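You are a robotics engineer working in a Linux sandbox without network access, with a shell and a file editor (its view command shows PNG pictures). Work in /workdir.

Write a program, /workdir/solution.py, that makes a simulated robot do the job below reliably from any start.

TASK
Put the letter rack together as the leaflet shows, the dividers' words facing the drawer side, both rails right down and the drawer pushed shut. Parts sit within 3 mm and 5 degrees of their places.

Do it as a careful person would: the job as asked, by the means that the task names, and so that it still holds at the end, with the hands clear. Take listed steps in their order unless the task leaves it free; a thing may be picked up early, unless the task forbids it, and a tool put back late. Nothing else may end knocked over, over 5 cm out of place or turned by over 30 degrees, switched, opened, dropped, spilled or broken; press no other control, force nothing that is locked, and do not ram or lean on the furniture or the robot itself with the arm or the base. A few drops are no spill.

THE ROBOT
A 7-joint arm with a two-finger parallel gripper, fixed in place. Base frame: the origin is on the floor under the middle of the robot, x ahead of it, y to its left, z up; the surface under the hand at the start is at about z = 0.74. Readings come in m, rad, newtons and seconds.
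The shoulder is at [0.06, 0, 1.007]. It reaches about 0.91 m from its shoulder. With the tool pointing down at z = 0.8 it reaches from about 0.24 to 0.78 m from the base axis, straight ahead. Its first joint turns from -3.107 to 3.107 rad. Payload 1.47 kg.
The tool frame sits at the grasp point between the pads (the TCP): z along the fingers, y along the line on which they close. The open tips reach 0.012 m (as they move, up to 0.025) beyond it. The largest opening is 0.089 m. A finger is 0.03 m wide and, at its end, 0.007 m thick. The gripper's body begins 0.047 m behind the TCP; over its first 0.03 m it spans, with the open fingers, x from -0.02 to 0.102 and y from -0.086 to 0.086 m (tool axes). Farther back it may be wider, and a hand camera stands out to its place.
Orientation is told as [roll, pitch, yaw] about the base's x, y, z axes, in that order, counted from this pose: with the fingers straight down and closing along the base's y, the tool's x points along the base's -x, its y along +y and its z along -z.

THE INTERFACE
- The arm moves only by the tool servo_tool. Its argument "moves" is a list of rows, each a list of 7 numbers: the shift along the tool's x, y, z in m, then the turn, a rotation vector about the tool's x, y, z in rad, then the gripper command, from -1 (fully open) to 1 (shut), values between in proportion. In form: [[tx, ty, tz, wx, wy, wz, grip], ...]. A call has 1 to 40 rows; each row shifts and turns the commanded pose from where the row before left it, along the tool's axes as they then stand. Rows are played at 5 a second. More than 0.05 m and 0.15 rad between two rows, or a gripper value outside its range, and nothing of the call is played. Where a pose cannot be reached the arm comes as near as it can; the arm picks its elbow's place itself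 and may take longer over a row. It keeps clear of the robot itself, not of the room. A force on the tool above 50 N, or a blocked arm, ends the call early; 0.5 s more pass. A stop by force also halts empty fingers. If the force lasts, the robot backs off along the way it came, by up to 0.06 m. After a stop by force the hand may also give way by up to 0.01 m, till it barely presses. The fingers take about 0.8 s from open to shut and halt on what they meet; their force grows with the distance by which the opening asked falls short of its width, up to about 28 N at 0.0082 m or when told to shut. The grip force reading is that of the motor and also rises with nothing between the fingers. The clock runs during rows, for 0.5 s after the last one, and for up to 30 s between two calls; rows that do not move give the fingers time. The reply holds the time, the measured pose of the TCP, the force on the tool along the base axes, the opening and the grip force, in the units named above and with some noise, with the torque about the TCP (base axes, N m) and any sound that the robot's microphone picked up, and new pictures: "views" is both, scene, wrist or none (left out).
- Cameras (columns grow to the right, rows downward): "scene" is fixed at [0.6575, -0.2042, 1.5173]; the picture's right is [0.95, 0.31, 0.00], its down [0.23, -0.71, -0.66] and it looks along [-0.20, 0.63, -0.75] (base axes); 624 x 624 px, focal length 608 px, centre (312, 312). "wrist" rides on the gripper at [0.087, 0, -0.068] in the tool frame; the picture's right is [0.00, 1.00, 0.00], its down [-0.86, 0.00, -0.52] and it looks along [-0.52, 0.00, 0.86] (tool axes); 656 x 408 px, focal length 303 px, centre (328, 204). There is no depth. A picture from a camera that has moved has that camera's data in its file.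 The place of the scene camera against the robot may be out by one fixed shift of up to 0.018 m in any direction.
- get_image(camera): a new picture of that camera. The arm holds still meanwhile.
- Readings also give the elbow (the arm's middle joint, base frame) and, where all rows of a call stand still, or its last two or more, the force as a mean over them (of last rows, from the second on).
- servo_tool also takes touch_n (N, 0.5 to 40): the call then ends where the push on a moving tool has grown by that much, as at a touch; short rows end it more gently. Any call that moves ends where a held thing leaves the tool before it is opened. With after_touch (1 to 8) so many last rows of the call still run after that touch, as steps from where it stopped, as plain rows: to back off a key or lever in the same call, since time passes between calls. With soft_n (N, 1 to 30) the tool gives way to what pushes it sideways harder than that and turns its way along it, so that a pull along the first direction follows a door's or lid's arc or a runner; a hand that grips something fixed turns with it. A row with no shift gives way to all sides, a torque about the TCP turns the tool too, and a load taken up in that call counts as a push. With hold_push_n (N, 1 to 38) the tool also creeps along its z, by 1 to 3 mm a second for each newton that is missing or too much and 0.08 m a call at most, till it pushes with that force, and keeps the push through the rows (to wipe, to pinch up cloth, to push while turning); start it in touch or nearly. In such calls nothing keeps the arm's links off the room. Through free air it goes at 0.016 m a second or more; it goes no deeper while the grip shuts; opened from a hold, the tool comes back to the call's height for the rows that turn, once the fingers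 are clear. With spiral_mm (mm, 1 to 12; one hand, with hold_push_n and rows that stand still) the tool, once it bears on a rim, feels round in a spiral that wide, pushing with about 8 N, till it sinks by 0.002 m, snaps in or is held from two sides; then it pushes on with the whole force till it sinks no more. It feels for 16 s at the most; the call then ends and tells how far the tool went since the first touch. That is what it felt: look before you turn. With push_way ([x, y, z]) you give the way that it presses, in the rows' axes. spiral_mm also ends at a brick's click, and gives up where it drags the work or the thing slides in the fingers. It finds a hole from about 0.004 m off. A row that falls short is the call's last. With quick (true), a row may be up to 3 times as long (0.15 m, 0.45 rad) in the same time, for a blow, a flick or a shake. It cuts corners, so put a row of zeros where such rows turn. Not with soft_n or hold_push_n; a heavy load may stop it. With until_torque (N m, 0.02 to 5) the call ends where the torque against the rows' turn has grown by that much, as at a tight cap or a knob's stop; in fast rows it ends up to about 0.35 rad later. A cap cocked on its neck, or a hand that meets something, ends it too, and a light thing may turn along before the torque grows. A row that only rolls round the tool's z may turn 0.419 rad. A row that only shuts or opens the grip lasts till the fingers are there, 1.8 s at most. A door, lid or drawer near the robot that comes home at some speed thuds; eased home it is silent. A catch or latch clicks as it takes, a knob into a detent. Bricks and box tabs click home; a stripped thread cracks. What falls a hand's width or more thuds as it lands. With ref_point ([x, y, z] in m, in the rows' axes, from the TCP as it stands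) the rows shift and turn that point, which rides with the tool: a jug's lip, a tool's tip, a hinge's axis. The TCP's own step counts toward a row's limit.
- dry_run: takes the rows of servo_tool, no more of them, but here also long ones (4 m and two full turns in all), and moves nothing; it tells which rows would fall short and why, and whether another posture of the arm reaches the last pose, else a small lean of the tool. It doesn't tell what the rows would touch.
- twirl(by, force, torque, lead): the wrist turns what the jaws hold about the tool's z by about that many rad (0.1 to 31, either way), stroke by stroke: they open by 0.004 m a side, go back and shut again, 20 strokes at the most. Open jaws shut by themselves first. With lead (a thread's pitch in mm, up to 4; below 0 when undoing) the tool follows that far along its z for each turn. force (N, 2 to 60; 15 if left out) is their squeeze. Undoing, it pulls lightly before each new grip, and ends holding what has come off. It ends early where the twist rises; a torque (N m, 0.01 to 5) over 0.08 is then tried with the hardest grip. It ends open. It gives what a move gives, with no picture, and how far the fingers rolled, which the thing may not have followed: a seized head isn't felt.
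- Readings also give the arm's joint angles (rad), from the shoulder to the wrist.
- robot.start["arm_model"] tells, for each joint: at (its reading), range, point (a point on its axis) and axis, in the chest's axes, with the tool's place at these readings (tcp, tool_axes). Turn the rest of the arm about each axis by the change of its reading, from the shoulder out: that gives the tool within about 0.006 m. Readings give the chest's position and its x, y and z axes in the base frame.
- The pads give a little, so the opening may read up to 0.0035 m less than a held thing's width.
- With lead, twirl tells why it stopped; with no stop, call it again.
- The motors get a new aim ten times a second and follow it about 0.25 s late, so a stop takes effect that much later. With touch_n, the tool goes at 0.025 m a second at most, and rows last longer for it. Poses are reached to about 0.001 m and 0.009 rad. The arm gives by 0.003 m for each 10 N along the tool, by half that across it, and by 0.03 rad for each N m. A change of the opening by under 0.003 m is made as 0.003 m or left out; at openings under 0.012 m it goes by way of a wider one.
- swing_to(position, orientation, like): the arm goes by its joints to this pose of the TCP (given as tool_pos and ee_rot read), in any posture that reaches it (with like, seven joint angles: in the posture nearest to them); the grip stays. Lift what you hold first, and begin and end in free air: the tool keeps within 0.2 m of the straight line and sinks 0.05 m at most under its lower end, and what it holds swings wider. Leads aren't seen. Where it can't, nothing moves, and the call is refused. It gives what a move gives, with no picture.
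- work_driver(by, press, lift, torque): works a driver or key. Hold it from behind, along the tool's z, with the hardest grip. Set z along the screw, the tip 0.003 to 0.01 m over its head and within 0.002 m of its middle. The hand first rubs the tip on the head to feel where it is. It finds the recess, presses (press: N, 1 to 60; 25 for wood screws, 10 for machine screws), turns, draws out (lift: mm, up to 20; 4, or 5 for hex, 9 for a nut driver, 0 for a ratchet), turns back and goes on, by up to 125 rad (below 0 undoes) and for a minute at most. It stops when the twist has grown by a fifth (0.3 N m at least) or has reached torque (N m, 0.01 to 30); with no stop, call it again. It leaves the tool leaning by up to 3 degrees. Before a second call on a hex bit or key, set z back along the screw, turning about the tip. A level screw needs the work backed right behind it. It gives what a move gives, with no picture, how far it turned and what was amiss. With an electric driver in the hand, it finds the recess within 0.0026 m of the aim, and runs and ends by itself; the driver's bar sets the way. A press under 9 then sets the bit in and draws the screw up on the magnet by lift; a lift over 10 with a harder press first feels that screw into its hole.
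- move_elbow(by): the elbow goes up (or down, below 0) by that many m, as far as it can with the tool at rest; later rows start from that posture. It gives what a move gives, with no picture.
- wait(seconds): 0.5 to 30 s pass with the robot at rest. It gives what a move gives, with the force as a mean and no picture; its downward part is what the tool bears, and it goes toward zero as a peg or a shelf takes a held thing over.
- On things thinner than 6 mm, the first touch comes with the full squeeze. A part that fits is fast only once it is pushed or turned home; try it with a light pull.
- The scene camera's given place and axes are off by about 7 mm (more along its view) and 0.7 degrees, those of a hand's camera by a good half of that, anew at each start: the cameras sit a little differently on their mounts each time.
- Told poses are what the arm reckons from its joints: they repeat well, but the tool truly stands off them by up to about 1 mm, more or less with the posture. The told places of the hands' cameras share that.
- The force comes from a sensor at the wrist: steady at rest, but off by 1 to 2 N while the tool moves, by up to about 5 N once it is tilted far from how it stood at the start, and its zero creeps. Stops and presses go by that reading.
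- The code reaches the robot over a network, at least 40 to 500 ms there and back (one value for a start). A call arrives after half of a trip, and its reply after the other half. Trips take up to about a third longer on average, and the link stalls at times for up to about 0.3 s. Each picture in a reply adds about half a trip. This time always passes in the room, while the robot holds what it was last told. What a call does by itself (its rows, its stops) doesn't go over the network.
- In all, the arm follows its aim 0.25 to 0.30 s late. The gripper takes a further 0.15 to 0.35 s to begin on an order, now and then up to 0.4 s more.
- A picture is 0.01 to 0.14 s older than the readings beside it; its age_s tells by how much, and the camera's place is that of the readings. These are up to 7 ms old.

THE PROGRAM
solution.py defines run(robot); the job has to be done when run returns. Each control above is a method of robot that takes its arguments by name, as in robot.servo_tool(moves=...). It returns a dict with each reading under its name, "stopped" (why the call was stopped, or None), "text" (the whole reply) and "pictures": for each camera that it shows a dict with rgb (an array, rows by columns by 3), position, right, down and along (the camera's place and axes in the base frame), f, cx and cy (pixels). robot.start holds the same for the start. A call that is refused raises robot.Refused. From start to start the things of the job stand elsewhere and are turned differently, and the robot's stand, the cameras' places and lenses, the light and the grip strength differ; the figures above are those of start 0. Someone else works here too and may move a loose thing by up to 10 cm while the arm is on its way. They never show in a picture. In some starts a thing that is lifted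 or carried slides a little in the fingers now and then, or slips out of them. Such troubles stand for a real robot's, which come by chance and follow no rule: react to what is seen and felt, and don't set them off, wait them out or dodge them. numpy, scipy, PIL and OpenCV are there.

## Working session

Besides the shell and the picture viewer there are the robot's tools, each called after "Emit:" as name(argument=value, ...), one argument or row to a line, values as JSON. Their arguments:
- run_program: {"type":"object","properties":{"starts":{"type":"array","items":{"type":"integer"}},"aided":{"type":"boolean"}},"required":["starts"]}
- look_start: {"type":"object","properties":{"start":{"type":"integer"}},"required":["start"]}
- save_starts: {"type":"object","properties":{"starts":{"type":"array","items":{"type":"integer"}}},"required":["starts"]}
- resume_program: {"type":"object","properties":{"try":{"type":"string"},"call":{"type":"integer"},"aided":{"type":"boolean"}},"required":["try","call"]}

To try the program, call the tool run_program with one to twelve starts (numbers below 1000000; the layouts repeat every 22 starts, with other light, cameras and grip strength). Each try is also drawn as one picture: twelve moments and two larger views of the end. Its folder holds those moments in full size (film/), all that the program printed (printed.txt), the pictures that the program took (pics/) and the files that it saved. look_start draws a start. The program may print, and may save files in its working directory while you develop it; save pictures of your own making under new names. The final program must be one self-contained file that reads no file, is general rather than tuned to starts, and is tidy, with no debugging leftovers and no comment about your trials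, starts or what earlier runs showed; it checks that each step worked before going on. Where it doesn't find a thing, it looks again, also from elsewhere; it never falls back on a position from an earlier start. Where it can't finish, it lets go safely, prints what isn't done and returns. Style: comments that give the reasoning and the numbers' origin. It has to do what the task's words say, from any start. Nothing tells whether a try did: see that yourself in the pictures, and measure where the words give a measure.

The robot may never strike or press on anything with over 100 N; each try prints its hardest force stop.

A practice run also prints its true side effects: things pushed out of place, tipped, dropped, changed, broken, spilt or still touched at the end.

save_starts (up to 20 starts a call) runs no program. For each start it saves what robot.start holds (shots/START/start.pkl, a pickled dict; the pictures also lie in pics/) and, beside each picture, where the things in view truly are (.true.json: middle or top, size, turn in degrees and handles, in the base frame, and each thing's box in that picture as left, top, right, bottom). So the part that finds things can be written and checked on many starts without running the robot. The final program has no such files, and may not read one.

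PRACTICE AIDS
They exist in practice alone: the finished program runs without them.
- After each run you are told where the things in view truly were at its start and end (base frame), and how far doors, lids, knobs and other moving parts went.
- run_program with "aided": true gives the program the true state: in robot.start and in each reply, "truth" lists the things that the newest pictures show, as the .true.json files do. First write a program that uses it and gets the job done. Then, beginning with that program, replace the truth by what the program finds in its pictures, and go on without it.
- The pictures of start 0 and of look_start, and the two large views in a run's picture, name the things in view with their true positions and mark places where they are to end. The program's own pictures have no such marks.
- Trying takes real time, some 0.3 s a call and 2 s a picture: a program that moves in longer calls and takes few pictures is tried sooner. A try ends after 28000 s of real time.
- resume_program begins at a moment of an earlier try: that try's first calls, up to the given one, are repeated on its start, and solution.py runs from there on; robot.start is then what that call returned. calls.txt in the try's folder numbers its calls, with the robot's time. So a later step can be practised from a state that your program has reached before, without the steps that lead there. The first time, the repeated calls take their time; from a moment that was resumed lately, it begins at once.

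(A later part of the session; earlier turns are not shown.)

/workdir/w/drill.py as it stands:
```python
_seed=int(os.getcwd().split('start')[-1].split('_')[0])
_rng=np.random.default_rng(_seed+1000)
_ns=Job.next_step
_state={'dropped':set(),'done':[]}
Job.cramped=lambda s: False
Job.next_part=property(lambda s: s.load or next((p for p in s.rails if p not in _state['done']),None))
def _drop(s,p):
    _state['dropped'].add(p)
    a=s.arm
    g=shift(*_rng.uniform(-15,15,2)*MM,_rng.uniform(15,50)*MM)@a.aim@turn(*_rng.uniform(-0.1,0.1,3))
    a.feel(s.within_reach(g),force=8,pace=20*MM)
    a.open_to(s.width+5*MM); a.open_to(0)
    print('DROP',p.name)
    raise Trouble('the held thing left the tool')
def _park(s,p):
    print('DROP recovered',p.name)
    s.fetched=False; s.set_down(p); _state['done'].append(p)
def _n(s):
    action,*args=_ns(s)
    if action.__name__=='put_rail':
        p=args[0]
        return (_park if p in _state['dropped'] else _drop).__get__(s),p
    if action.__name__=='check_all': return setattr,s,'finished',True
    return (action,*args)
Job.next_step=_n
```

```bash
cd /workdir && cat src/h_handling.py | head -420
```

```text
# ----------------------------------------------------------------------------
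# What all parts have in common: taking one, setting it up, and easing it in.
# ----------------------------------------------------------------------------

ENOUGH_ROOM = 5 * MM                          # poses are known to about 1 mm
STEEPEST = 68 * DEG                           # leaning farther, the wrist comes down among the things
BY_EDGES = np.array([2 * MM, 2 * MM, 0.5 * MM, 1 * DEG, 0.5 * DEG, 5 * DEG])


class Handling(Setup):
    def __init__(self, robot):
        super().__init__(robot)
        self.width = 0.0                      # of the load, between the pads
        self.fetched = False                  # whether it was taken to be put in, or only to be set up
        self.refuge = None                    # where it can be set down if no better place is found
        self.failed = []                      # the hand's poses where setting up or down went wrong
        self.blocked = []                     # the ways in which a fallen part could not be pushed

    # -- choosing a hold ------------------------------------------------------

    def clearance(self, tools, opening, part):
        """The room that the bare hand has at some poses, or -1 if it cannot get there."""
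        if not all(self.arm.reaches(T) for T in tools):
            return -1.0
        return min(self.room(T, opening, [part], ENOUGH_ROOM) for T in tools)

    def room_to_take(self, part, at, hold):
        # The last 3 mm down are felt for, so the fingers may come that near to a floor.
        pick, opening = shift(z=3 * MM) @ at @ hold.pose, min(hold.width + APPROACH, FULL_OPENING)
        tried = any(unlike(pick, T) < 25 * MM for T in self.failed)
        if tried or self.arm.folded(pick @ shift(z=-60 * MM)):
            return -1.0
        room = self.clearance([pick, pick @ shift(z=-32 * MM), shift(z=17 * MM) @ pick], opening, part)
        return part.shape.apart(hand_shape(round(opening / MM)), hold.pose, room)

    def room_to_leave(self, part, seat, hold):
        tool = self.base.at @ part.short @ seat @ hold.pose
        return self.clearance([tool, shift(z=50 * MM) @ tool], hold.width + RELEASE, part)

    def choose(self, part, at):
        """A grasp that suits both the part at a pose and one of its seats: the first with
        enough room, else the roomiest, else None."""
        best, most = None, 0.0
        for hold in part.grasps:
            room = self.room_to_take(part, at, hold)
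            if room > most:
                room = min(room, max(self.room_to_leave(part, seat, hold) for seat in part.seats))
            if room > most:
                best, most = hold, room
            if most == ENOUGH_ROOM:
                break
        self.most = most #D
        return best

    def holds_toward(self, part, at, rest):
        """The holds that can turn a part from a pose to an attitude, the most upright first."""
        def lean(hold):
            return max(tilt(T @ hold.pose @ OUTWARD) for T in (at, rest))
        return (hold for hold in sorted(part.holds_at(at), key=lean)
                if lean(hold) < STEEPEST and self.room_to_take(part, at, hold) > 3 * MM)

    def resting_place(self, part, hold, stage, rest, known):
        """A pose on the free table to which a part can be brought by a hold, and from
        which it can be taken on to the next stage; else None."""
        arm = self.arm
        if tilt(rest @ hold.pose @ OUTWARD) > STEEPEST:
            return None
        here = part.place(arm.tool)
        room = self.floor.room([(t.at, t.shape) for t in self.standing([part])])
        spots = self.floor.points[::5, ::5].reshape(-1, 3)
        # Best are 0.11 m of room all round, and 0.4 to 0.55 m from the shoulder, where
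        # the hand can lean to any side.
        cost = (0.1 * size(spots - here[:3, 3]) - room(flat(spots)).clip(max=0.11)
                + 0.5 * (abs(abs(flat(spots - arm.shoulder)) - 0.475) - 0.075).clip(0))
        attitude = arm.to_polar(here @ hold.pose)[3:]
        for spot in spots[np.argsort(cost)[:10]]:
            places = [shift(*spot) @ turn(z=yaw * DEG) @ rest for yaw in range(0, 360, 20)]
            for at in sorted(places, key=lambda T: size(arm.to_polar(T @ hold.pose)[3:] - attitude / 2)):
                if (room(flat(carry(at, part.shape.bounds.corners))).min() > 25 * MM
                        and self.room_to_take(part, at, hold) > (1 if part.held else 3) * MM
                        and self.goes_on(part, at, stage, known)):
                    return at
        return None

    def goes_on(self, part, at, stage, known):
        """Whether a part can be taken on from a resting place. known notes which holds
        were found to have a resting place in their turn, as that takes long to work out."""
        if stage == 0:
            return self.choose(part, at) is not None
        for nearer, rest in takewhile(lambda entry: entry[0] < stage, part.rests):
            for hold in islice(self.holds_toward(part, at, rest), 4):
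                key = hold.pose.tobytes(), rest.tobytes()
                if key not in known:
                    known[key] = self.resting_place(part, hold, nearer, rest, known) is not None
                if known[key]:
                    return True
        return False

    # -- taking and leaving ---------------------------------------------------

    def inspect(self, part, hold):
        """Measure a part from two sides just before it is taken. Gives the views."""
        arm, views = self.arm, []
        arm.open_to(hold.width + APPROACH)
        aside = min((shift(y=y, z=-0.11) for y in (-0.09, 0.09)),
                    key=lambda T: abs(arm.slack(part.at @ hold.pose @ T) - 0.25))
        for offset in (aside, shift(z=-0.07)):
            goal = self.within_reach(part.at @ hold.pose @ offset)
            while self.room(goal, arm.opening) < 12 * MM:
                goal = self.within_reach(shift(z=10 * MM) @ goal)
            self.travel(goal)
            views.append(self.look())
            if self.measure(part, views, self.leeway(part), 0.72) < 0.58:
                self.lose(part)
                raise Trouble(f"the {part.name} is not where it was")
        return views

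    def take(self, part, hold, run_up=35 * MM):
        arm = self.arm
        goal = part.at @ hold.pose
        if not arm.feel(goal @ shift(z=-run_up), goal) and size((arm.tool - goal)[:3, 3]) > 3 * MM:
            self.lose(part)
            raise Trouble(f"the fingers met something at the {part.name}")
        arm.open_to(0)
        self.width, self.refuge, self.blocked = hold.width, part.at, []
        self.askew = self.aside = False
        print(f"  took {part.name}: opening {arm.opening / MM:.1f}", arm.force, between(goal, arm.tool) / UNITS) #D
        if not self.grips():
            self.lose(part)
            raise Trouble(f"the fingers missed the {part.name}")
        # The pads centre and square the part; the other ways it stays as it stood.
        astray = between(goal, arm.tool) * [1, 0, 1, 0, 1, 0]
        part.at, part.held = inverse(hold.pose @ step(astray)), True

    def grips(self):
        """Whether the opening suits the load; the pads give by up to 3.5 mm."""
        return max(self.width - 4 * MM, 1 * MM) < self.arm.opening < self.width + 2 * MM

    def lift(self, part):
        self.waiting.pop(part, None)
        if not self.arm.nudge(18 * MM * UP, pace=4 * MM):
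            raise Trouble(f"the {part.name} did not come up ({self.arm.stopped})")

    def let_go(self, part):
        self.arm.open_to(self.width + RELEASE)
        part.at, part.held = part.place(self.arm.tool), False

    def withdraw(self, distance=60 * MM):
        self.arm.move(self.within_reach(self.arm.aim @ shift(z=-distance)), pace=10 * MM)

    def take_anyhow(self, part):
        """Take a part by the hold that brings it nearest to standing upright on the free
        table. Tells whether there was such a hold."""
        # Seen from afar, it may seem to lie a few mm deep in what bears it.
        part.at, known = shift(z=self.sunk(carry(part.at, part.shape.skin)).max(initial=0)) @ part.at, {}
        for stage, rest in part.rests:
            for hold in islice(self.holds_toward(part, part.at, rest), 8):
                place = self.resting_place(part, hold, stage, rest, known)
                if place is not None:
                    print(f"  set up: stage {stage} width {hold.width / MM:.0f}", hold.pose[:3, 3] / MM, self.arm.to_polar(part.at @ hold.pose)) #D
                    self.failed.append(part.at @ hold.pose)
                    views = self.inspect(part, hold)
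                    if part is not self.cup or self.tell_ends(views):
                        # The close look may have shown another slant.
                        self.take(part, min(part.holds_at(part.at), key=lambda other: unlike(hold.pose, other.pose)))
                        self.refuge, self.askew, self.fetched = place, True, False
                        self.lift(part)
                    self.failed.pop()
                    return True
        return False

    def hindrances(self, part):
        """The loose parts that keep the hand from a part: the nearest are thought away,
        one after the other, until there is a hold."""
        def gap(other):
            return part.shape.apart(other.shape, inverse(part.at) @ other.at, 0.1)

        loose = [other for other in self.standing([part, *self.seats, *self.waiting]) if other in self.parts]
        places = {other: other.at for other in sorted(loose, key=gap)}
        gone, free = [], False
        for other in places:
            if not free:
                other.at = None
                gone.insert(0, other)
                free = any(any(self.holds_toward(part, part.at, rest)) for _, rest in part.rests)
        for other in gone:
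            other.at = places[other]
        return gone * free

    def set_up(self, part):
        """Get at a part that has fallen, or stands where no grasp suits."""
        if self.take_anyhow(part):
            return
        self.failed.clear()
        if any(map(self.take_anyhow, self.hindrances(part))):
            return
        # The rack's tall dividers keep the hand from what lies at their foot.
        middle = carry(part.at, part.shape.skin).mean(0)
        hemmed = self.base.shape.apart(part.shape, inverse(self.base.at) @ part.at, 60 * MM) < 60 * MM
        if hemmed and self.pulls[len(self.seats)] < MOST_PULLS - 2 and self.bring_base(shunned=middle):
            self.aside = self.unsure = True
            return
        self.push_out(part)
        self.lose(part)
        raise Trouble(f"the hand could not get at the {part.name}")

    def shoves(self, part):
        """The level shifts that nothing blocks, those first that bring a part out into the open."""
        others = self.standing([part])
        room = self.floor.room([(t.at, t.shape) for t in others])
        skin = carry(part.at, part.shape.skin)

        def overlaps(way):
            points = [(t.shape, carry(inverse(t.at), skin + way)) for t in others]
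            return np.array([-solid.gap(local).min(initial=0) for shape, local in points for solid in shape.solids])

        found, allowed = [], overlaps(0) + 1.5 * MM
        for angle in np.arange(36) * 10 * DEG:
            for length in np.arange(10, 170, 10) * MM:
                way = carry(turn(z=angle), [length, 0, 0])
                if ((overlaps(way) > allowed).any() or not self.floor.bears(flat(skin.mean(0) + 1.2 * way))
                        or any(abs(np.angle(flat(way) / flat(other))) < 25 * DEG for other in self.blocked)):
                    break
                out = self.arm.bearing(skin.mean(0) + way)[1]
                merit = (room(flat(skin + way)).clip(0, 50 * MM).mean() - 0.3 * max(0, abs(out - 0.48) - 0.1)
                         - 0.1 * abs(length - 50 * MM))
                found += [(merit, way)] * int(length > 25 * MM)
        return [way for _, way in sorted(found, key=lambda entry: -entry[0])]

    def pushes(self, part):
        """The shoves that the shut hand can make, each with its pose at the start."""
        skin = carry(part.at, part.shape.skin)
        leans = sorted(product(np.arange(-3, 4) * 0.2, repeat=2), key=size)
        attitudes = [(*lean, spin) for lean in leans for spin in range(-2, 3)]
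        for way in self.shoves(part)[:60:2]:
            # The tips come down 20 mm behind the part, in line with its middle ...
            forward = way / size(way)
            ahead = flat(skin - skin.mean(0)) / flat(forward)
            strip = abs(ahead.imag) < 10 * MM
            run = (20 * MM - ahead.real[strip].min()) * forward
            # ... and as low as what they have to pass over allows.
            for level in self.table + np.array([0, TRAY_FLOOR, TRAY_TOP, BASE_TOP]) * MM:
                if level + 4 * MM < skin[strip, 2].max():
                    for pin in self.pins(np.r_[(skin.mean(0) - run)[:2], level + 5.5 * MM], attitudes):
                        if self.clear_run(pin, way + 20 * MM * forward, [part]):
                            yield pin, way + 10 * MM * forward

    def push_out(self, part):
        """Where no hold can be had, push a part along with the shut fingers."""
        arm = self.arm
        for pin, way in islice(self.pushes(part), 1):
            print("  push out", way / MM, self.lowest(pin) / MM, arm.to_polar(pin)) #D
            arm.open_to(0)
            self.travel(shift(z=25 * MM) @ pin)
            arm.rest()
            if not arm.feel(shift(z=-4 * MM) @ pin, force=3, pace=2 * MM):
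                arm.nudge(1.5 * MM * UP)
            if not arm.feel(shift(*way) @ arm.aim, force=5):
                self.blocked.append(way)
            print("  pushed", (arm.tool - pin)[:3, 3] / MM, arm.stopped, arm.force - arm.free_force) #D
            part.at = shift(*(arm.tool - pin)[:2, 3] / 2) @ part.at

    def set_down(self, part):
        """Stand the load on the table, where it comes level and can be measured afresh."""
        arm, hold = self.arm, Hold(inverse(part.at), self.width)
        places = (self.resting_place(part, hold, stage, rest, {}) for stage, rest in part.rests)
        at = next((place for place in places if place is not None), self.refuge)
        self.failed.append(at @ hold.pose)
        print("  set down at", at[:3, 3], tilt(at) / DEG, arm.to_polar(at @ hold.pose)) #D
        self.travel(shift(z=45 * MM) @ at @ hold.pose)
        by_edges = abs(hold.pose[2, 1]) > 0.8
        if by_edges:
            # Held by its edges, a board may sag, and on its end it falls at 2.5 degrees.
            grip = shift(*carry(hold.pose, [0, 0, 20 * MM]))
            sags = [grip @ turn(z=angle * DEG) @ inverse(grip) for angle in sorted(range(-15, 16, 3), key=abs)]
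            self.measure(part, [self.look()], BY_EDGES, 0.8, sags)
        goal = at @ inverse(part.at)
        arm.feel(shift(z=35 * MM) @ goal)
        arm.rest()
        # Held otherwise, a part that has sagged turns in the pads till it stands square.
        touched = not arm.feel(shift(z=-25 * MM) @ goal, force=3 if by_edges else 7, pace=2 * MM)
        print("  set down", between(at, part.place(arm.tool)) / UNITS, arm.force - arm.free_force) #D
        if not (touched and self.grips()):
            raise Trouble(f"the {part.name} did not meet the table")
        self.failed.pop()
        self.let_go(part)
        sag = (part.at - at)[2, 3]
        part.at = shift(z=-sag) @ part.at
        if not by_edges:
            # Between the open fingers a board settles but cannot fall; a new grip steadies it.
            self.take(part, hold, run_up=0)
            if self.fetched and abs(sag) > 2 * MM:
                # It had only slid, and now it is held as it should be.
                return self.lift(part)
            self.let_go(part)
        # A board rocks for a second or two, and a finger that moved meanwhile could tip it.
        arm.move(rest=8)
        self.unsure = True
        self.withdraw()

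    # -- putting in -----------------------------------------------------------

    def seat_for(self, part):
        """Of the held part's like seats, the roomiest, and of those the least turn away."""
        hold, spin = Hold(inverse(part.at), self.width), self.arm.to_polar(self.arm.aim)[5]
        return max(part.seats, key=lambda seat: (self.room_to_leave(part, seat, hold),
                                                 -abs(self.arm.to_polar(self.hand_for(part, seat))[5] - spin)))

    def hand_for(self, part, place):
        """The tool's pose that puts the held part at a pose in the base's frame."""
        return self.base.at @ place @ inverse(part.at)

    def off(self, part, place):
        """How far (mm, degrees) a part is from a pose in the base's frame."""
        target = self.base.at @ place
        return between(target, part.place(self.arm.tool) if part.held else part.like(target)) / UNITS

    def measure_base(self, views):
        self.base.at = levelled(self.base.at, self.table)
        if self.measure(self.base, views, AGAIN, 0.72) < 0.45:
            self.lose(self.base)
            raise Trouble("the base is not where it was")

    def sight(self, part):
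        """Measure the held part and the base in one picture, so that the errors of the
        camera and of the arm cancel between them."""
        views, taken = [self.look()], part.at
        order = [1, 0, 2, 4, 3, 5] if part is self.drawer else slice(None)
        share, sag = self.eyes.fit({part: HELD[order]}, views)[0], 0
        # A board is seen edge on, which hardly shows whether it has sagged; that is felt later.
        if part in (self.drawer, self.cup):
            firm, part.at = part.at, taken
            slid = self.measure(part, views, SLID[order], 1, [shift(z=-mm * MM) for mm in range(0, 25, 4)])
            if slid > share + 0.08 and between(taken, part.at)[2] < -1 * MM:
                share, sag = slid, -between(taken, part.at)[2]
            else:
                part.at = firm
        print(f"    sight {share:.2f} sag {sag / MM:.1f}") #D
        if not self.grips() or share < 0.35 or sag > 10 * MM:
            raise Trouble(f"the {part.name} has slid in the fingers")
        self.measure_base(views)

    def line_up(self, part, place, point, axes):
        """Bring the held part to a pose on the base, with a point of it (mm) exactly
        right along the base's axes that are named."""
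        arm = self.arm
        self.travel(shift(z=35 * MM) @ self.hand_for(part, place))
        self.sight(part)
        if not arm.feel(shift(z=30 * MM) @ self.hand_for(part, place),
                        shift(z=4 * MM) @ self.hand_for(part, place), force=4):
            raise Trouble(f"the {part.name} was stopped on its way down")
        self.sight(part)
        if not arm.trim(self.hand_for(part, place), carry(self.base.at @ place, np.array(point) * MM),
                        self.base.at[:3, axes].T):
            raise Trouble(f"the {part.name} was stopped near its place")

    def ease_in(self, part, way, distance, slides, force=3):
        """Advance the held part along way. Where it bears on a rim with that force, keep
        a light push and slide it aside (mm, in the base's axes) until the push goes."""
        arm = self.arm
        goal = shift(*distance * way) @ arm.aim
        if arm.feel(goal, force=force, pace=1 * MM) and arm.push(way) < force - 1.5:
            return
        left = max(0.0, (goal[:3, 3] - arm.aim[:3, 3]) @ way)
        slides, slide, push = iter(slides), np.zeros(3), 0
        # From about 9 N on the base would be dragged along.
        while self.grips() and size(arm.force - arm.free_force) < 9:
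            if push < 2:
                left = max(0.0, left - 1 * MM)
            else:
                slide = next(slides, None)
                if slide is None:
                    break
            aside = self.base.at[:3, :3] @ slide * MM
            if not arm.move(shift(*aside - left * way) @ goal, pace=0.5 * MM, rest=2):
                break
            push = arm.push(way)
            print(f"    left {left / MM:.1f} push {push:.1f} slide {slide}", arm.force - arm.free_force) #D
            if left == 0 and push < 1.5:
                return
        raise Trouble(f"the {part.name} does not find its way in")

    def in_place(self, part):
        """Within the task's 3 mm and 5 degrees, with some kept back for the error of looking."""
        miss = self.off(part, part.seats[0])
        return size(miss[:3]) < 2.5 and size(miss[3:]) < 3.5

    def check(self, part, views):
        """Look whether a part that was let go is in its place."""
        self.seats.pop(part, None)
        part.at = self.base.at @ part.seats[0]
        self.measure_base(views)
        part.at = self.base.at @ part.seats[0]
        share = self.eyes.fit({part: SEATED / 4}, views)[0]
        print(f"  CHECK {part.name} {share:.2f}", self.off(part, part.seats[0])) #D
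        if share < 0.4 or not self.in_place(part):
            self.lose(part)
            raise Trouble(f"the {part.name} is not in its place")
        self.seats[part] = part.seats[0]
```

```bash
cd /workdir && mv w/drill.py w/drill_raildrop.py && cp -r src src_ctx12 && cat src/f_bench.py
```

```text
# ----------------------------------------------------------------------------
# The bench: what stands where, how to find it, and how to get round it.
# ----------------------------------------------------------------------------

TABLE = 0.74                                  # the table's height, as the task gives it
RACK_TOP = 0.175                              # the tallest divider ends 164 mm above it
HIGH = TABLE + 0.35                           # where the hand may swing freely
TOPPLED = 6 * DEG                             # a standing divider has up to 3 degrees of play

# An edge fit finds a thing from 2 or 3 mm off; these starts widen that to 10 mm or 4 degrees.
ROUND_ABOUT = [shift(radius * MM * np.cos(angle), radius * MM * np.sin(angle)) @ turn(z=yaw * DEG)
               for radius, count, yaws in ((0, 1, [0]), (4, 6, [0, 3, -3]), (8, 12, [0]))
               for yaw in yaws for angle in np.arange(count) * 2 * np.pi / count]
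# A board's long edges fit wherever it is along its length, so there it may be farther off.
ROUND_ABOUT += [shift(sign * x * MM) for x in (12, 16, 20, 24) for sign in (1, -1)]


class Bench:
    def __init__(self, robot):
        self.arm = Arm(robot)
        self.eyes = Eyes(robot.start["pictures"]["wrist"], self.arm.tool)
        self.wood = self.floor = None
        self.table = TABLE
        # The scene camera is aimed at the work, which tells where to look first.
        scene = robot.start["pictures"]["scene"]
        way = np.array(scene["along"])
        self.ahead = self.arm.bearing(scene["position"] + way * (TABLE - scene["position"][2]) / way[2])[0]
        self.middle = self.arm.radial(self.ahead, 0.55, TABLE)[:3, 3]

        rail = rail_shape()
        self.base = Thing("base", base_shape())
        self.dividers = [make_divider(colour, y) for colour, y in zip(DIVIDER_TOPS, SLOT_YS)]
        self.rails = [make_rail(name, rail, x) for name, x in zip(("first rail", "second rail"), RAIL_XS)]
        self.drawer, self.cup = make_drawer(), make_cup()
        self.trays = [Thing("divider tray", tray_shape()), Thing("fittings tray", tray_shape((-70, -20)))]
        self.parts = [*self.dividers, *self.rails, self.drawer, self.cup]         # in the leaflet's order
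        self.things = self.eyes.things = [self.base, *self.parts, *self.trays]
        self.seats = self.base.riders         # the parts that are in their places
        self.waiting = {}                     # the dividers that are in their tray, with their poses on it
        self.read = set()                     # the dividers whose words are known to be on the -y face
        self.unsure = False                   # whether things may have moved unseen
        self.askew = False                    # whether the load may have moved in the fingers

    @property
    def load(self):
        return next((part for part in self.parts if part.held), None)

    @property
    def next_part(self):
        return self.load or next((part for part in self.parts if part not in self.seats), None)

    def lose(self, thing):
        """Note that a thing has to be looked for, round the place where it was."""
        if thing.at is not None:
            thing.last = thing.place(self.arm.tool)[:3, 3]
        thing.at, thing.held = None, False
        self.read.discard(thing)

    def standing(self, spare=()):
        """The things that are known to be on the table, but for the spared ones."""
        return [t for t in self.things if t.at is not None and not t.held and t not in spare]

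    # -- getting about --------------------------------------------------------

    def room(self, tool, opening, spare=(), limit=20 * MM):
        """The least gap between the hand with its load and all else but the spared things."""
        moving = [(tool, hand_shape(round(opening / MM)))]
        moving += [(tool @ t.at, t.shape) for t in self.things if t.held and t not in spare]
        for place, shape in moving:
            limit = min(limit, carry(place, shape.skin)[:, 2].min() - self.table)
            for thing in self.standing(spare):
                limit = thing.shape.apart(shape, inverse(thing.at) @ place, limit)
        return limit

    def lowest(self, tool):
        """The height over the table of the lowest point of the hand and its load."""
        shapes = [(tool, hand_shape(0))] + [(tool @ t.at, t.shape) for t in self.things if t.held]
        return min(carry(place, shape.skin)[:, 2].min() for place, shape in shapes) - self.table

    def raised(self, polar, z):
        """The same polar pose at another height, moved in or out until it is within reach."""
        polar = np.r_[polar[:2], z, polar[3:]]
        while self.arm.folded(self.arm.from_polar(polar)):
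            polar[1] += 5 * MM
        while self.arm.slack(self.arm.from_polar(polar)) < 6 * MM and polar[1] > 0.3:
            polar[1] -= 5 * MM
        return polar

    def within_reach(self, T):
        polar = self.arm.to_polar(T)
        return self.arm.from_polar(self.raised(polar, polar[2]))

    def routes(self, start, end, levels):
        """Ways between two polar poses: at each level direct, or round a corner."""
        for level in levels:
            up, down = self.raised(start, max(level, start[2])), self.raised(end, max(level, end[2]))
            for turning, drawing in ((0.5, 0.5), (0.7, 0), (1, 0), (0.3, 1), (0, 1)):
                corner = up + (down - up) * [turning, drawing, 1, 0.5, 0.5, drawing]
                stops = [start, up, self.raised(corner, max(up[2], down[2])), down, end]
                path = []
                for a, b in zip(stops, stops[1:]):
                    # Rows of 25 mm or 0.12 rad at most, the arc round the shoulder included.
                    count = int(np.ceil(size((b - a) * [0.7, 1, 1, 0.25, 0.25, 0.22]) / 0.025))
                    path += [self.arm.from_polar(a + (b - a) * (k + 1) / count) for k in range(count)]
                yield path

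    def route(self, goal):
        """A free way to a pose. Things may have been moved unseen, so the empty hand goes
        far only above everything. A load is carried no higher than it has to be."""
        arm = self.arm
        change = between(arm.aim, goal)
        level = min(arm.aim[2, 3], goal[2, 3])
        far = size(change[:3]) > 0.13 or size(change[3:]) > 0.5
        if far and not self.load or self.unsure or any(thing.at is None for thing in self.things):
            level = max(T[2, 3] + RACK_TOP + 5 * MM - self.lowest(T) for T in (arm.aim, goal))
        # A load that has slid may hang 25 mm lower than is known.
        margin = (45 if self.load and self.askew else 20) * MM
        ends = [(T, self.room(T, arm.opening, limit=margin) - 1.5 * MM) for T in (arm.aim, goal)]

        def free(T):
            """The ends may be tight; from there on the gap has to grow."""
            needed = min(margin, *(room + 0.3 * size((T - end)[:2, 3]) for end, room in ends))
            return arm.slack(T) > 2 * MM and self.room(T, arm.opening, limit=margin) >= needed

        for path in self.routes(arm.to_polar(arm.aim), arm.to_polar(goal), level + 0.003 * np.arange(10) ** 2):
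            if all(map(free, path)):
                return path
        raise Trouble("there is no free way for the hand")

    def travel(self, goal):
        """Go to a pose. Down among the things, or with a load, the hand feels its way."""
        arm, path = self.arm, self.route(goal)
        if path and (arm.twisted and not self.load or not arm.can_follow(path)):
            # Leaning far out and back again, the wrist or the shoulder can flip over; a swing undoes that.
            print("  UNWIND", np.array(arm.reply["joint angles"]), arm.to_polar(goal)) #D
            self.rise()
            arm.unwind(HIGH)
            path = self.route(goal)
            if not arm.can_follow(path):
                raise Trouble("the arm's joints do not allow the way")
        for wary, stretch in groupby(path, lambda T: bool(self.load) or self.lowest(T) < RACK_TOP):
            if not (arm.feel(*stretch, force=8, pace=35 * MM) if wary else arm.move(*stretch, pace=35 * MM)):
                self.unsure = "left the tool" not in arm.stopped
                raise Trouble(f"the hand was stopped on its way ({arm.stopped})")

    def rise(self):
        """Go straight up, out of everything's way."""
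        self.arm.move(self.within_reach(shift(z=max(0, HIGH - self.arm.aim[2, 3])) @ self.arm.aim))

    # -- looking --------------------------------------------------------------

    def look(self):
        self.arm.rest(views="wrist")
        view = View(self.arm.reply["pictures"]["wrist"], self.arm.tool, self.arm.opening)
        return view if self.wood is None else view.balance(self.wood)

    def viewpoint(self, point, distance, spin, lean):
        """The tool's pose that has the point in the picture, clear of the fingers and their
        load. They lean outward by lean, or by as much more as the reach demands."""
        direction, out = self.arm.bearing(point)
        in_hand = carry(self.eyes.lens, distance * np.array([0.45 * bool(self.load), -0.1, 1]))
        for extra in np.arange(0, 0.9, 0.05):
            goal = self.arm.from_polar([direction, out, point[2], 0, -lean - extra, spin]) @ shift(*-in_hand)
            if self.arm.slack(goal) > 20 * MM:
                break
        return self.within_reach(shift(z=max(0, RACK_TOP + 5 * MM - self.lowest(goal))) @ goal)

    def look_at(self, point, distance, spin=0.0, lean=0.0):
        self.travel(self.viewpoint(point, distance, spin, lean))
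        return self.look()

    def look_from(self, point, distance, side):
        """A picture of a point, with the camera as far to one side of it as it can get."""
        goals = [self.viewpoint(point, distance, spin, lean)
                 for spin in np.arange(-2.4, 2.5, 0.3) for lean in (0, 0.2)]
        goals = [T for T in goals if self.arm.bearing(T[:3, 3])[1] > 0.27]
        self.travel(max(goals, key=lambda T: (T @ self.eyes.lens)[:3, 3] @ side))
        return self.look()

    def look_round(self, point, distance, spins):
        """Pictures of a point from several sides, beginning with the nearest."""
        spin = self.arm.to_polar(self.arm.aim)[5]
        return [self.look_at(point, distance, each) for each in sorted(spins, reverse=bool(spin > 0))]

    def survey(self, distance=0.68):
        """Three pictures of the table, side by side, from high enough to clear all on it."""
        start = self.arm.bearing(self.arm.tool[:3, 3])[0]
        views = []
        for offset in sorted((-0.5, 0.0, 0.5), reverse=bool(start > self.ahead)):
            point = self.arm.radial(self.ahead + offset, distance, self.table)[:3, 3]
            views.append(self.look_at(point, 0.44, lean=0.6))
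        if self.wood is None:
            # The middle rows of these pictures show mostly bare table.
            self.wood = np.median(np.concatenate([v.raw[200:300, 220:440].reshape(-1, 3) for v in views]), 0)
        return [view.balance(self.wood) for view in views]

    # -- finding --------------------------------------------------------------

    def footings(self, thing):
        """The heights (mm) at which a thing may stand, its usual one first."""
        if thing not in self.parts:
            return [0]
        return [TRAY_FLOOR + (thing in self.dividers), 0, BASE_TOP - RECESS_DEPTH]

    def leeway(self, thing):
        if tilt(thing.at) > TOPPLED:
            return ANYHOW / 3
        return UPRIGHT if thing in self.dividers + self.rails else STANDING

    def upright_guesses(self, thing, views, middle, reach, footings, tries=3):
        """Poses, with their scores, in which a thing may stand round middle."""
        twins = [t for t in self.standing([thing]) if t.shape is thing.shape]
        guesses = []
        for footing in footings:
            level = np.r_[middle[:2], self.table + footing * MM]
            for place, score in self.eyes.search(thing.shape, views, level, reach, tries + len(twins)):
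                if score > 0.2 and all(size(place[:2, 3] - twin.at[:2, 3]) > 15 * MM for twin in twins):
                    guesses.append((place, score))
        # Dividers hide much of the base, but the first of them tells where it is.
        for rider, seat in list(thing.riders.items())[:1]:
            for place, score in self.upright_guesses(rider, views, middle, reach + 0.06, [seat[2, 3] / MM], 1):
                guesses += [(place @ turn(z=flip) @ inverse(seat), score) for flip in (0, np.pi)]
        return guesses

    def sunk(self, points):
        """How deep points lie under the table's top or a tray's floor, or more than 5 mm inside the base."""
        depth = self.table - points[..., 2]
        for tray in self.standing([self.base, *self.parts]):
            within = abs(carry(inverse(tray.at), points)[..., :2]) < np.array([TRAY_X - 5, TRAY_Y - 5]) * MM
            depth = depth + TRAY_FLOOR * MM * within.all(-1)
        if self.base.at is None:
            return depth
        return np.maximum(depth, -self.base.shape.bounds.gap(carry(inverse(self.base.at), points)) - 5 * MM)

    def all_guesses(self, thing, views, middle, reach):
        """The same for a thing that may also have fallen, the likeliest first."""
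        guesses = self.upright_guesses(thing, views, middle, reach, self.footings(thing))
        if thing in self.parts:
            masks = [self.floor.mask(view) for view in views]
            guesses += self.eyes.hunt(thing.shape, views, masks, self.floor.space(middle, reach), self.sunk, 12)
        return sorted(guesses, key=lambda guess: -guess[1])

    def seat_guesses(self, thing, middle):
        """In or just over its seat a part is half hidden, so it is tried there whatever the colours say."""
        if thing not in self.parts or self.base.at is None:
            return []
        seat = self.base.at @ thing.seats[0]
        return [(shift(z=height * MM) @ seat, 0.45) for height in (0, 7, 14, 28)
                if size((seat[:3, 3] - middle)[:2]) < 0.08]

    def confirm(self, thing, views, guesses, leeway=None):
        """Fit each guess to the edges and keep the best, if it is good. True finds have shares of
        0.7 and more and, unless half hidden, scores from 0.4; false ones stay under half of that."""
        before, found = thing.at, []
        for thing.at, score in guesses:
            loose = {thing: self.leeway(thing) if leeway is None else leeway}
            share = self.eyes.fit(loose, views, (6, 4, 3, 2, 1.5))[0]
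            # A plain underside fits about as well as the top, but things seldom land upside down.
            found.append((score * (0.7 if tilt(thing.at) > 135 * DEG else 1), share, thing.at))
        # A fit that is half good may have caught on the neighbours of the right edges.
        for score, share, thing.at in sorted(found, key=lambda entry: -entry[1])[:1]:
            if 0.25 < share < 0.65 and leeway is not ROUGH:
                found.append((score, self.measure(thing, views, self.leeway(thing), 0.65), thing.at))
        score, share, thing.at = max(found, key=lambda entry: entry[0] * entry[1], default=(0, 0, None))
        print(f"  confirm {thing.name}: {np.round(sorted(m * q for m, q, _ in found)[:-5:-1], 2)} {score:.2f} {share:.2f}") #D
        if score * share ** 2 < (0.21 if thing is self.base and not self.seats else 0.15) or share < 0.5:
            thing.at = before
            return False
        return True

    def spot(self, thing, views, middle, reach, tries=3, leeway=None):
        """Search the views for a thing that stands as usual round middle."""
        guesses = self.upright_guesses(thing, views, middle, reach, self.footings(thing)[:1], tries)
        return self.confirm(thing, views, guesses, leeway)

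    def measure(self, thing, views, leeway, enough, starts=ROUND_ABOUT):
        """Fit a thing from its known pose and, while too few edges agree, from poses round
        about it. Gives the share of those that agree."""
        known, found = thing.at, []
        for start in starts:
            thing.at = known @ start
            share = self.eyes.fit({thing: leeway}, views)[0]
            # Each doubt of the known pose has to be earned.
            found.append((share - 0.1 * bool(found), share, thing.at))
            if share > enough:
                break
        _, share, thing.at = max(found, key=lambda entry: entry[0])
        print(f"    measure {thing.name} {share:.2f} ({len(found)}: {found[0][1]:.2f})", between(known, thing.at) / UNITS) #D
        return share

    def calibrate(self, views):
        """Find how the camera sits on the hand from views of the base from all round."""
        base, eyes = self.base, self.eyes
        rough, leeway = levelled(base.at, TABLE), STANDING + [0, 0, 2 * MM, 0, 0, 0]

        def corners(view):
            return eyes.project(view, carry(base.at, base.shape.bounds.corners))[0]

        # The views may differ by more than an edge fit can bridge, so each is first searched by itself.
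        sightings = [(view, corners(view)) for view in views if self.spot(base, [view], rough[:3, 3], 0.05, 2, ROUGH)]

        def misses(numbers):
            eyes.mount, base.at = numbers[:7] * MOUNT, rough @ step(numbers[7:] * leeway)
            apart = [(corners(view) - pixels)[view.contains(pixels)].ravel() for view, pixels in sightings]
            return np.concatenate([numbers, *apart])

        misses(least_squares(misses, np.zeros(13), loss="soft_l1").x)
        print(f"  seed {len(sightings)} {np.round(eyes.mount / MM, 1)}") #D
        base.at = levelled(base.at, TABLE)
        share = eyes.fit({base: leeway}, views, (6, 4, 3, 2, 1.5, 1.5), calibrate=True)[0]
        print(f"  calibrate {share:.2f} {np.round(self.eyes.mount / MM, 1)} table {self.base.at[2, 3]:.4f}") #D
        if share < 0.7:
            eyes.mount = np.zeros(7)
            self.lose(base)
            raise Trouble("the pictures of the base do not agree")
        self.table = self.middle[2] = base.at[2, 3]

    def find_all(self):
        """Find the base, calibrate the camera on it, then find the trays and what they hold."""
        self.arm.unwind(HIGH)
        views = self.survey()
        if not any(self.spot(self.base, [view], self.middle, 0.35, 2, ROUGH)
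                   for view in (views[1], views[0], views[2])):
            views = self.survey(0.55)
            if not any(self.spot(self.base, [view], self.middle, 0.45, 3, ROUGH) for view in views):
                raise Trouble("the base is not to be seen")
        rounds = self.look_round(carry(self.base.at, [0, 0, BASE_TOP * MM]), 0.34, (-1.9, 0, 1.9))
        self.calibrate(views + rounds)
        # Seen from the robot, the dividers are left of the base, the other parts right.
        direction = self.arm.bearing(self.base.at[:3, 3])[0]
        left, right = (self.arm.radial(direction + side, 0.66, self.table)[:3, 3] for side in (0.5, -0.5))
        tray = self.trays[1]
        # In the second round it is known what hides what.
        for thing in [tray, *self.parts] * 2:
            if thing.at is None:
                inside = thing not in self.dividers and tray.at is not None
                thing.last = left if thing in self.dividers else tray.at[:3, 3] if inside else right
                self.spot(thing, views, thing.last, 0.16 if inside else 0.25)
        if tray.at is not None:
            self.true_tray(views)
        self.floor = Floor(self.eyes, views + rounds, self.middle)

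    def true_tray(self, views):
        """Seen from the robot, the rails' blocks are in the left half of their tray. Its fit
        may have taken the inner edge of a wall for the outer one, which is 5.5 mm off."""
        self.face_robot(self.trays[1])
        self.measure(self.trays[1], views, STANDING, 1, [shift(y=y * MM) for y in (5.5, 0, -5.5)])

    def hints(self, thing):
        """Where to look for a lost thing: where it was, then where a survey suggests."""
        points = [thing.last]
        yield thing.last
        for place, _ in self.all_guesses(thing, self.survey(0.6), self.middle, 0.5):
            if len(points) < 3 and all(size((place[:3, 3] - point)[:2]) > 0.08 for point in points):
                points.append(place[:3, 3])
                yield points[-1]

    def find(self, thing):
        if not self.load:
            self.arm.open_to(FULL_OPENING)
        for point in self.hints(thing):
            views = self.look_round(np.r_[point[:2], self.table + 30 * MM], 0.36, (-1.8, 0, 1.8))
            guesses = self.all_guesses(thing, views, point, 0.2) + self.seat_guesses(thing, point)
            if self.confirm(thing, views, guesses, ANYHOW if thing in self.parts else STANDING):
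                break
        else:
            raise Trouble(f"the {thing.name} is not to be seen")
        print(f"  found {thing.name}", (thing.at[:3, 3] - thing.last) / MM, (thing.at[2, 3] - self.table) / MM, tilt(thing.at) / DEG) #D
        if tilt(thing.at) < TOPPLED / 2:
            thing.at = levelled(thing.at, thing.at[2, 3])
        if thing in self.waiting:
            self.follow(thing)
        if thing is self.cup:
            self.tell_ends(views)
        if thing is self.trays[1]:
            self.true_tray(views)

    def tell_ends(self, views):
        """The cup's outline is the same both ways up, but at its open end the rim is a quarter
        brighter than the middle, or more. If that is not the top, turn the cup's pose over
        and tell that it was wrong."""
        cup, vote = self.cup, 0
        rings = np.array([point for radius in (CUP_R - 1.7, 16) for point, _ in ring(0, 0, 0, radius)]) * MM
        for view in views:
            for sign, end in ((1, cup.at @ shift(z=CUP_TOP * MM)), (-1, cup.at)):
                eye = carry(inverse(end), self.eyes.camera(view)[:3, 3])
                points = carry(end, rings)
                seen = self.eyes.in_sight(view, points, self.things).reshape(2, -1).all(0)
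                if sign * eye[2] > 0.25 * size(eye) and seen.mean() > 0.5:
                    rim, middle = sample(view.rgb, self.eyes.project(view, points)[0])[:, 1].reshape(2, -1)
                    print(f"    cup end {sign} facing {abs(eye[2]) / size(eye):.2f} rim {np.log(rim / middle)[seen].mean():.3f}") #D
                    vote += sign * np.clip(np.log(rim / middle)[seen].mean() - 0.1, -0.15, 0.15)
        if vote < 0:
            cup.at = cup.at @ shift(z=CUP_TOP * MM) @ turn(y=np.pi)
        return vote >= 0

    def face_robot(self, part):
        """Of a flat part's two like poses, take the one whose -y side is toward the robot."""
        if part.at[:2, 1] @ (part.at[:2, 3] - self.arm.shoulder[:2]) < 0:
            part.at = part.at @ turn(z=np.pi)

    def in_tray(self, divider):
        """Whether a divider stands at the height of its tray's grooves."""
        return tilt(divider.at) < TOPPLED and abs((divider.at[2, 3] - self.table) / MM - TRAY_FLOOR - 1) < 3.5

    def place_tray(self):
        """The dividers' tray hardly shows against the table, but it lies under their row,
        with its middle 12 mm behind theirs."""
        row = [divider for divider in self.dividers if self.in_tray(divider)] or self.dividers
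        self.face_robot(row[0])
        middle = np.mean([divider.at[:2, 3] for divider in row], 0)
        tray = self.trays[0]
        tray.at = shift(*middle, self.table) @ turn(z=heading(row[0].at)) @ shift(y=12 * MM)
        self.waiting = {divider: inverse(tray.at) @ divider.at for divider in row}

    def follow(self, divider):
        """A divider that has moved but still stands in its groove has taken the tray along."""
        tray = self.trays[0]
        expected = tray.at @ self.waiting[divider]
        if not self.in_tray(divider):
            del self.waiting[divider]
        elif size((divider.at - expected)[:2, 3]) > 10 * MM:
            tray.at = levelled(divider.like(expected) @ inverse(self.waiting[divider]), self.table)
            self.unsure = True

    def review(self):
        """Look whether all things still are where they were."""
        if not self.load:
            self.rise()
            self.arm.unwind(HIGH)
        views = self.survey(0.62)
        self.unsure = False
        for thing in self.standing([*self.seats, self.trays[0]]):
            if self.measure(thing, views, self.leeway(thing), 0.6) < 0.55:
                self.lose(thing)
```

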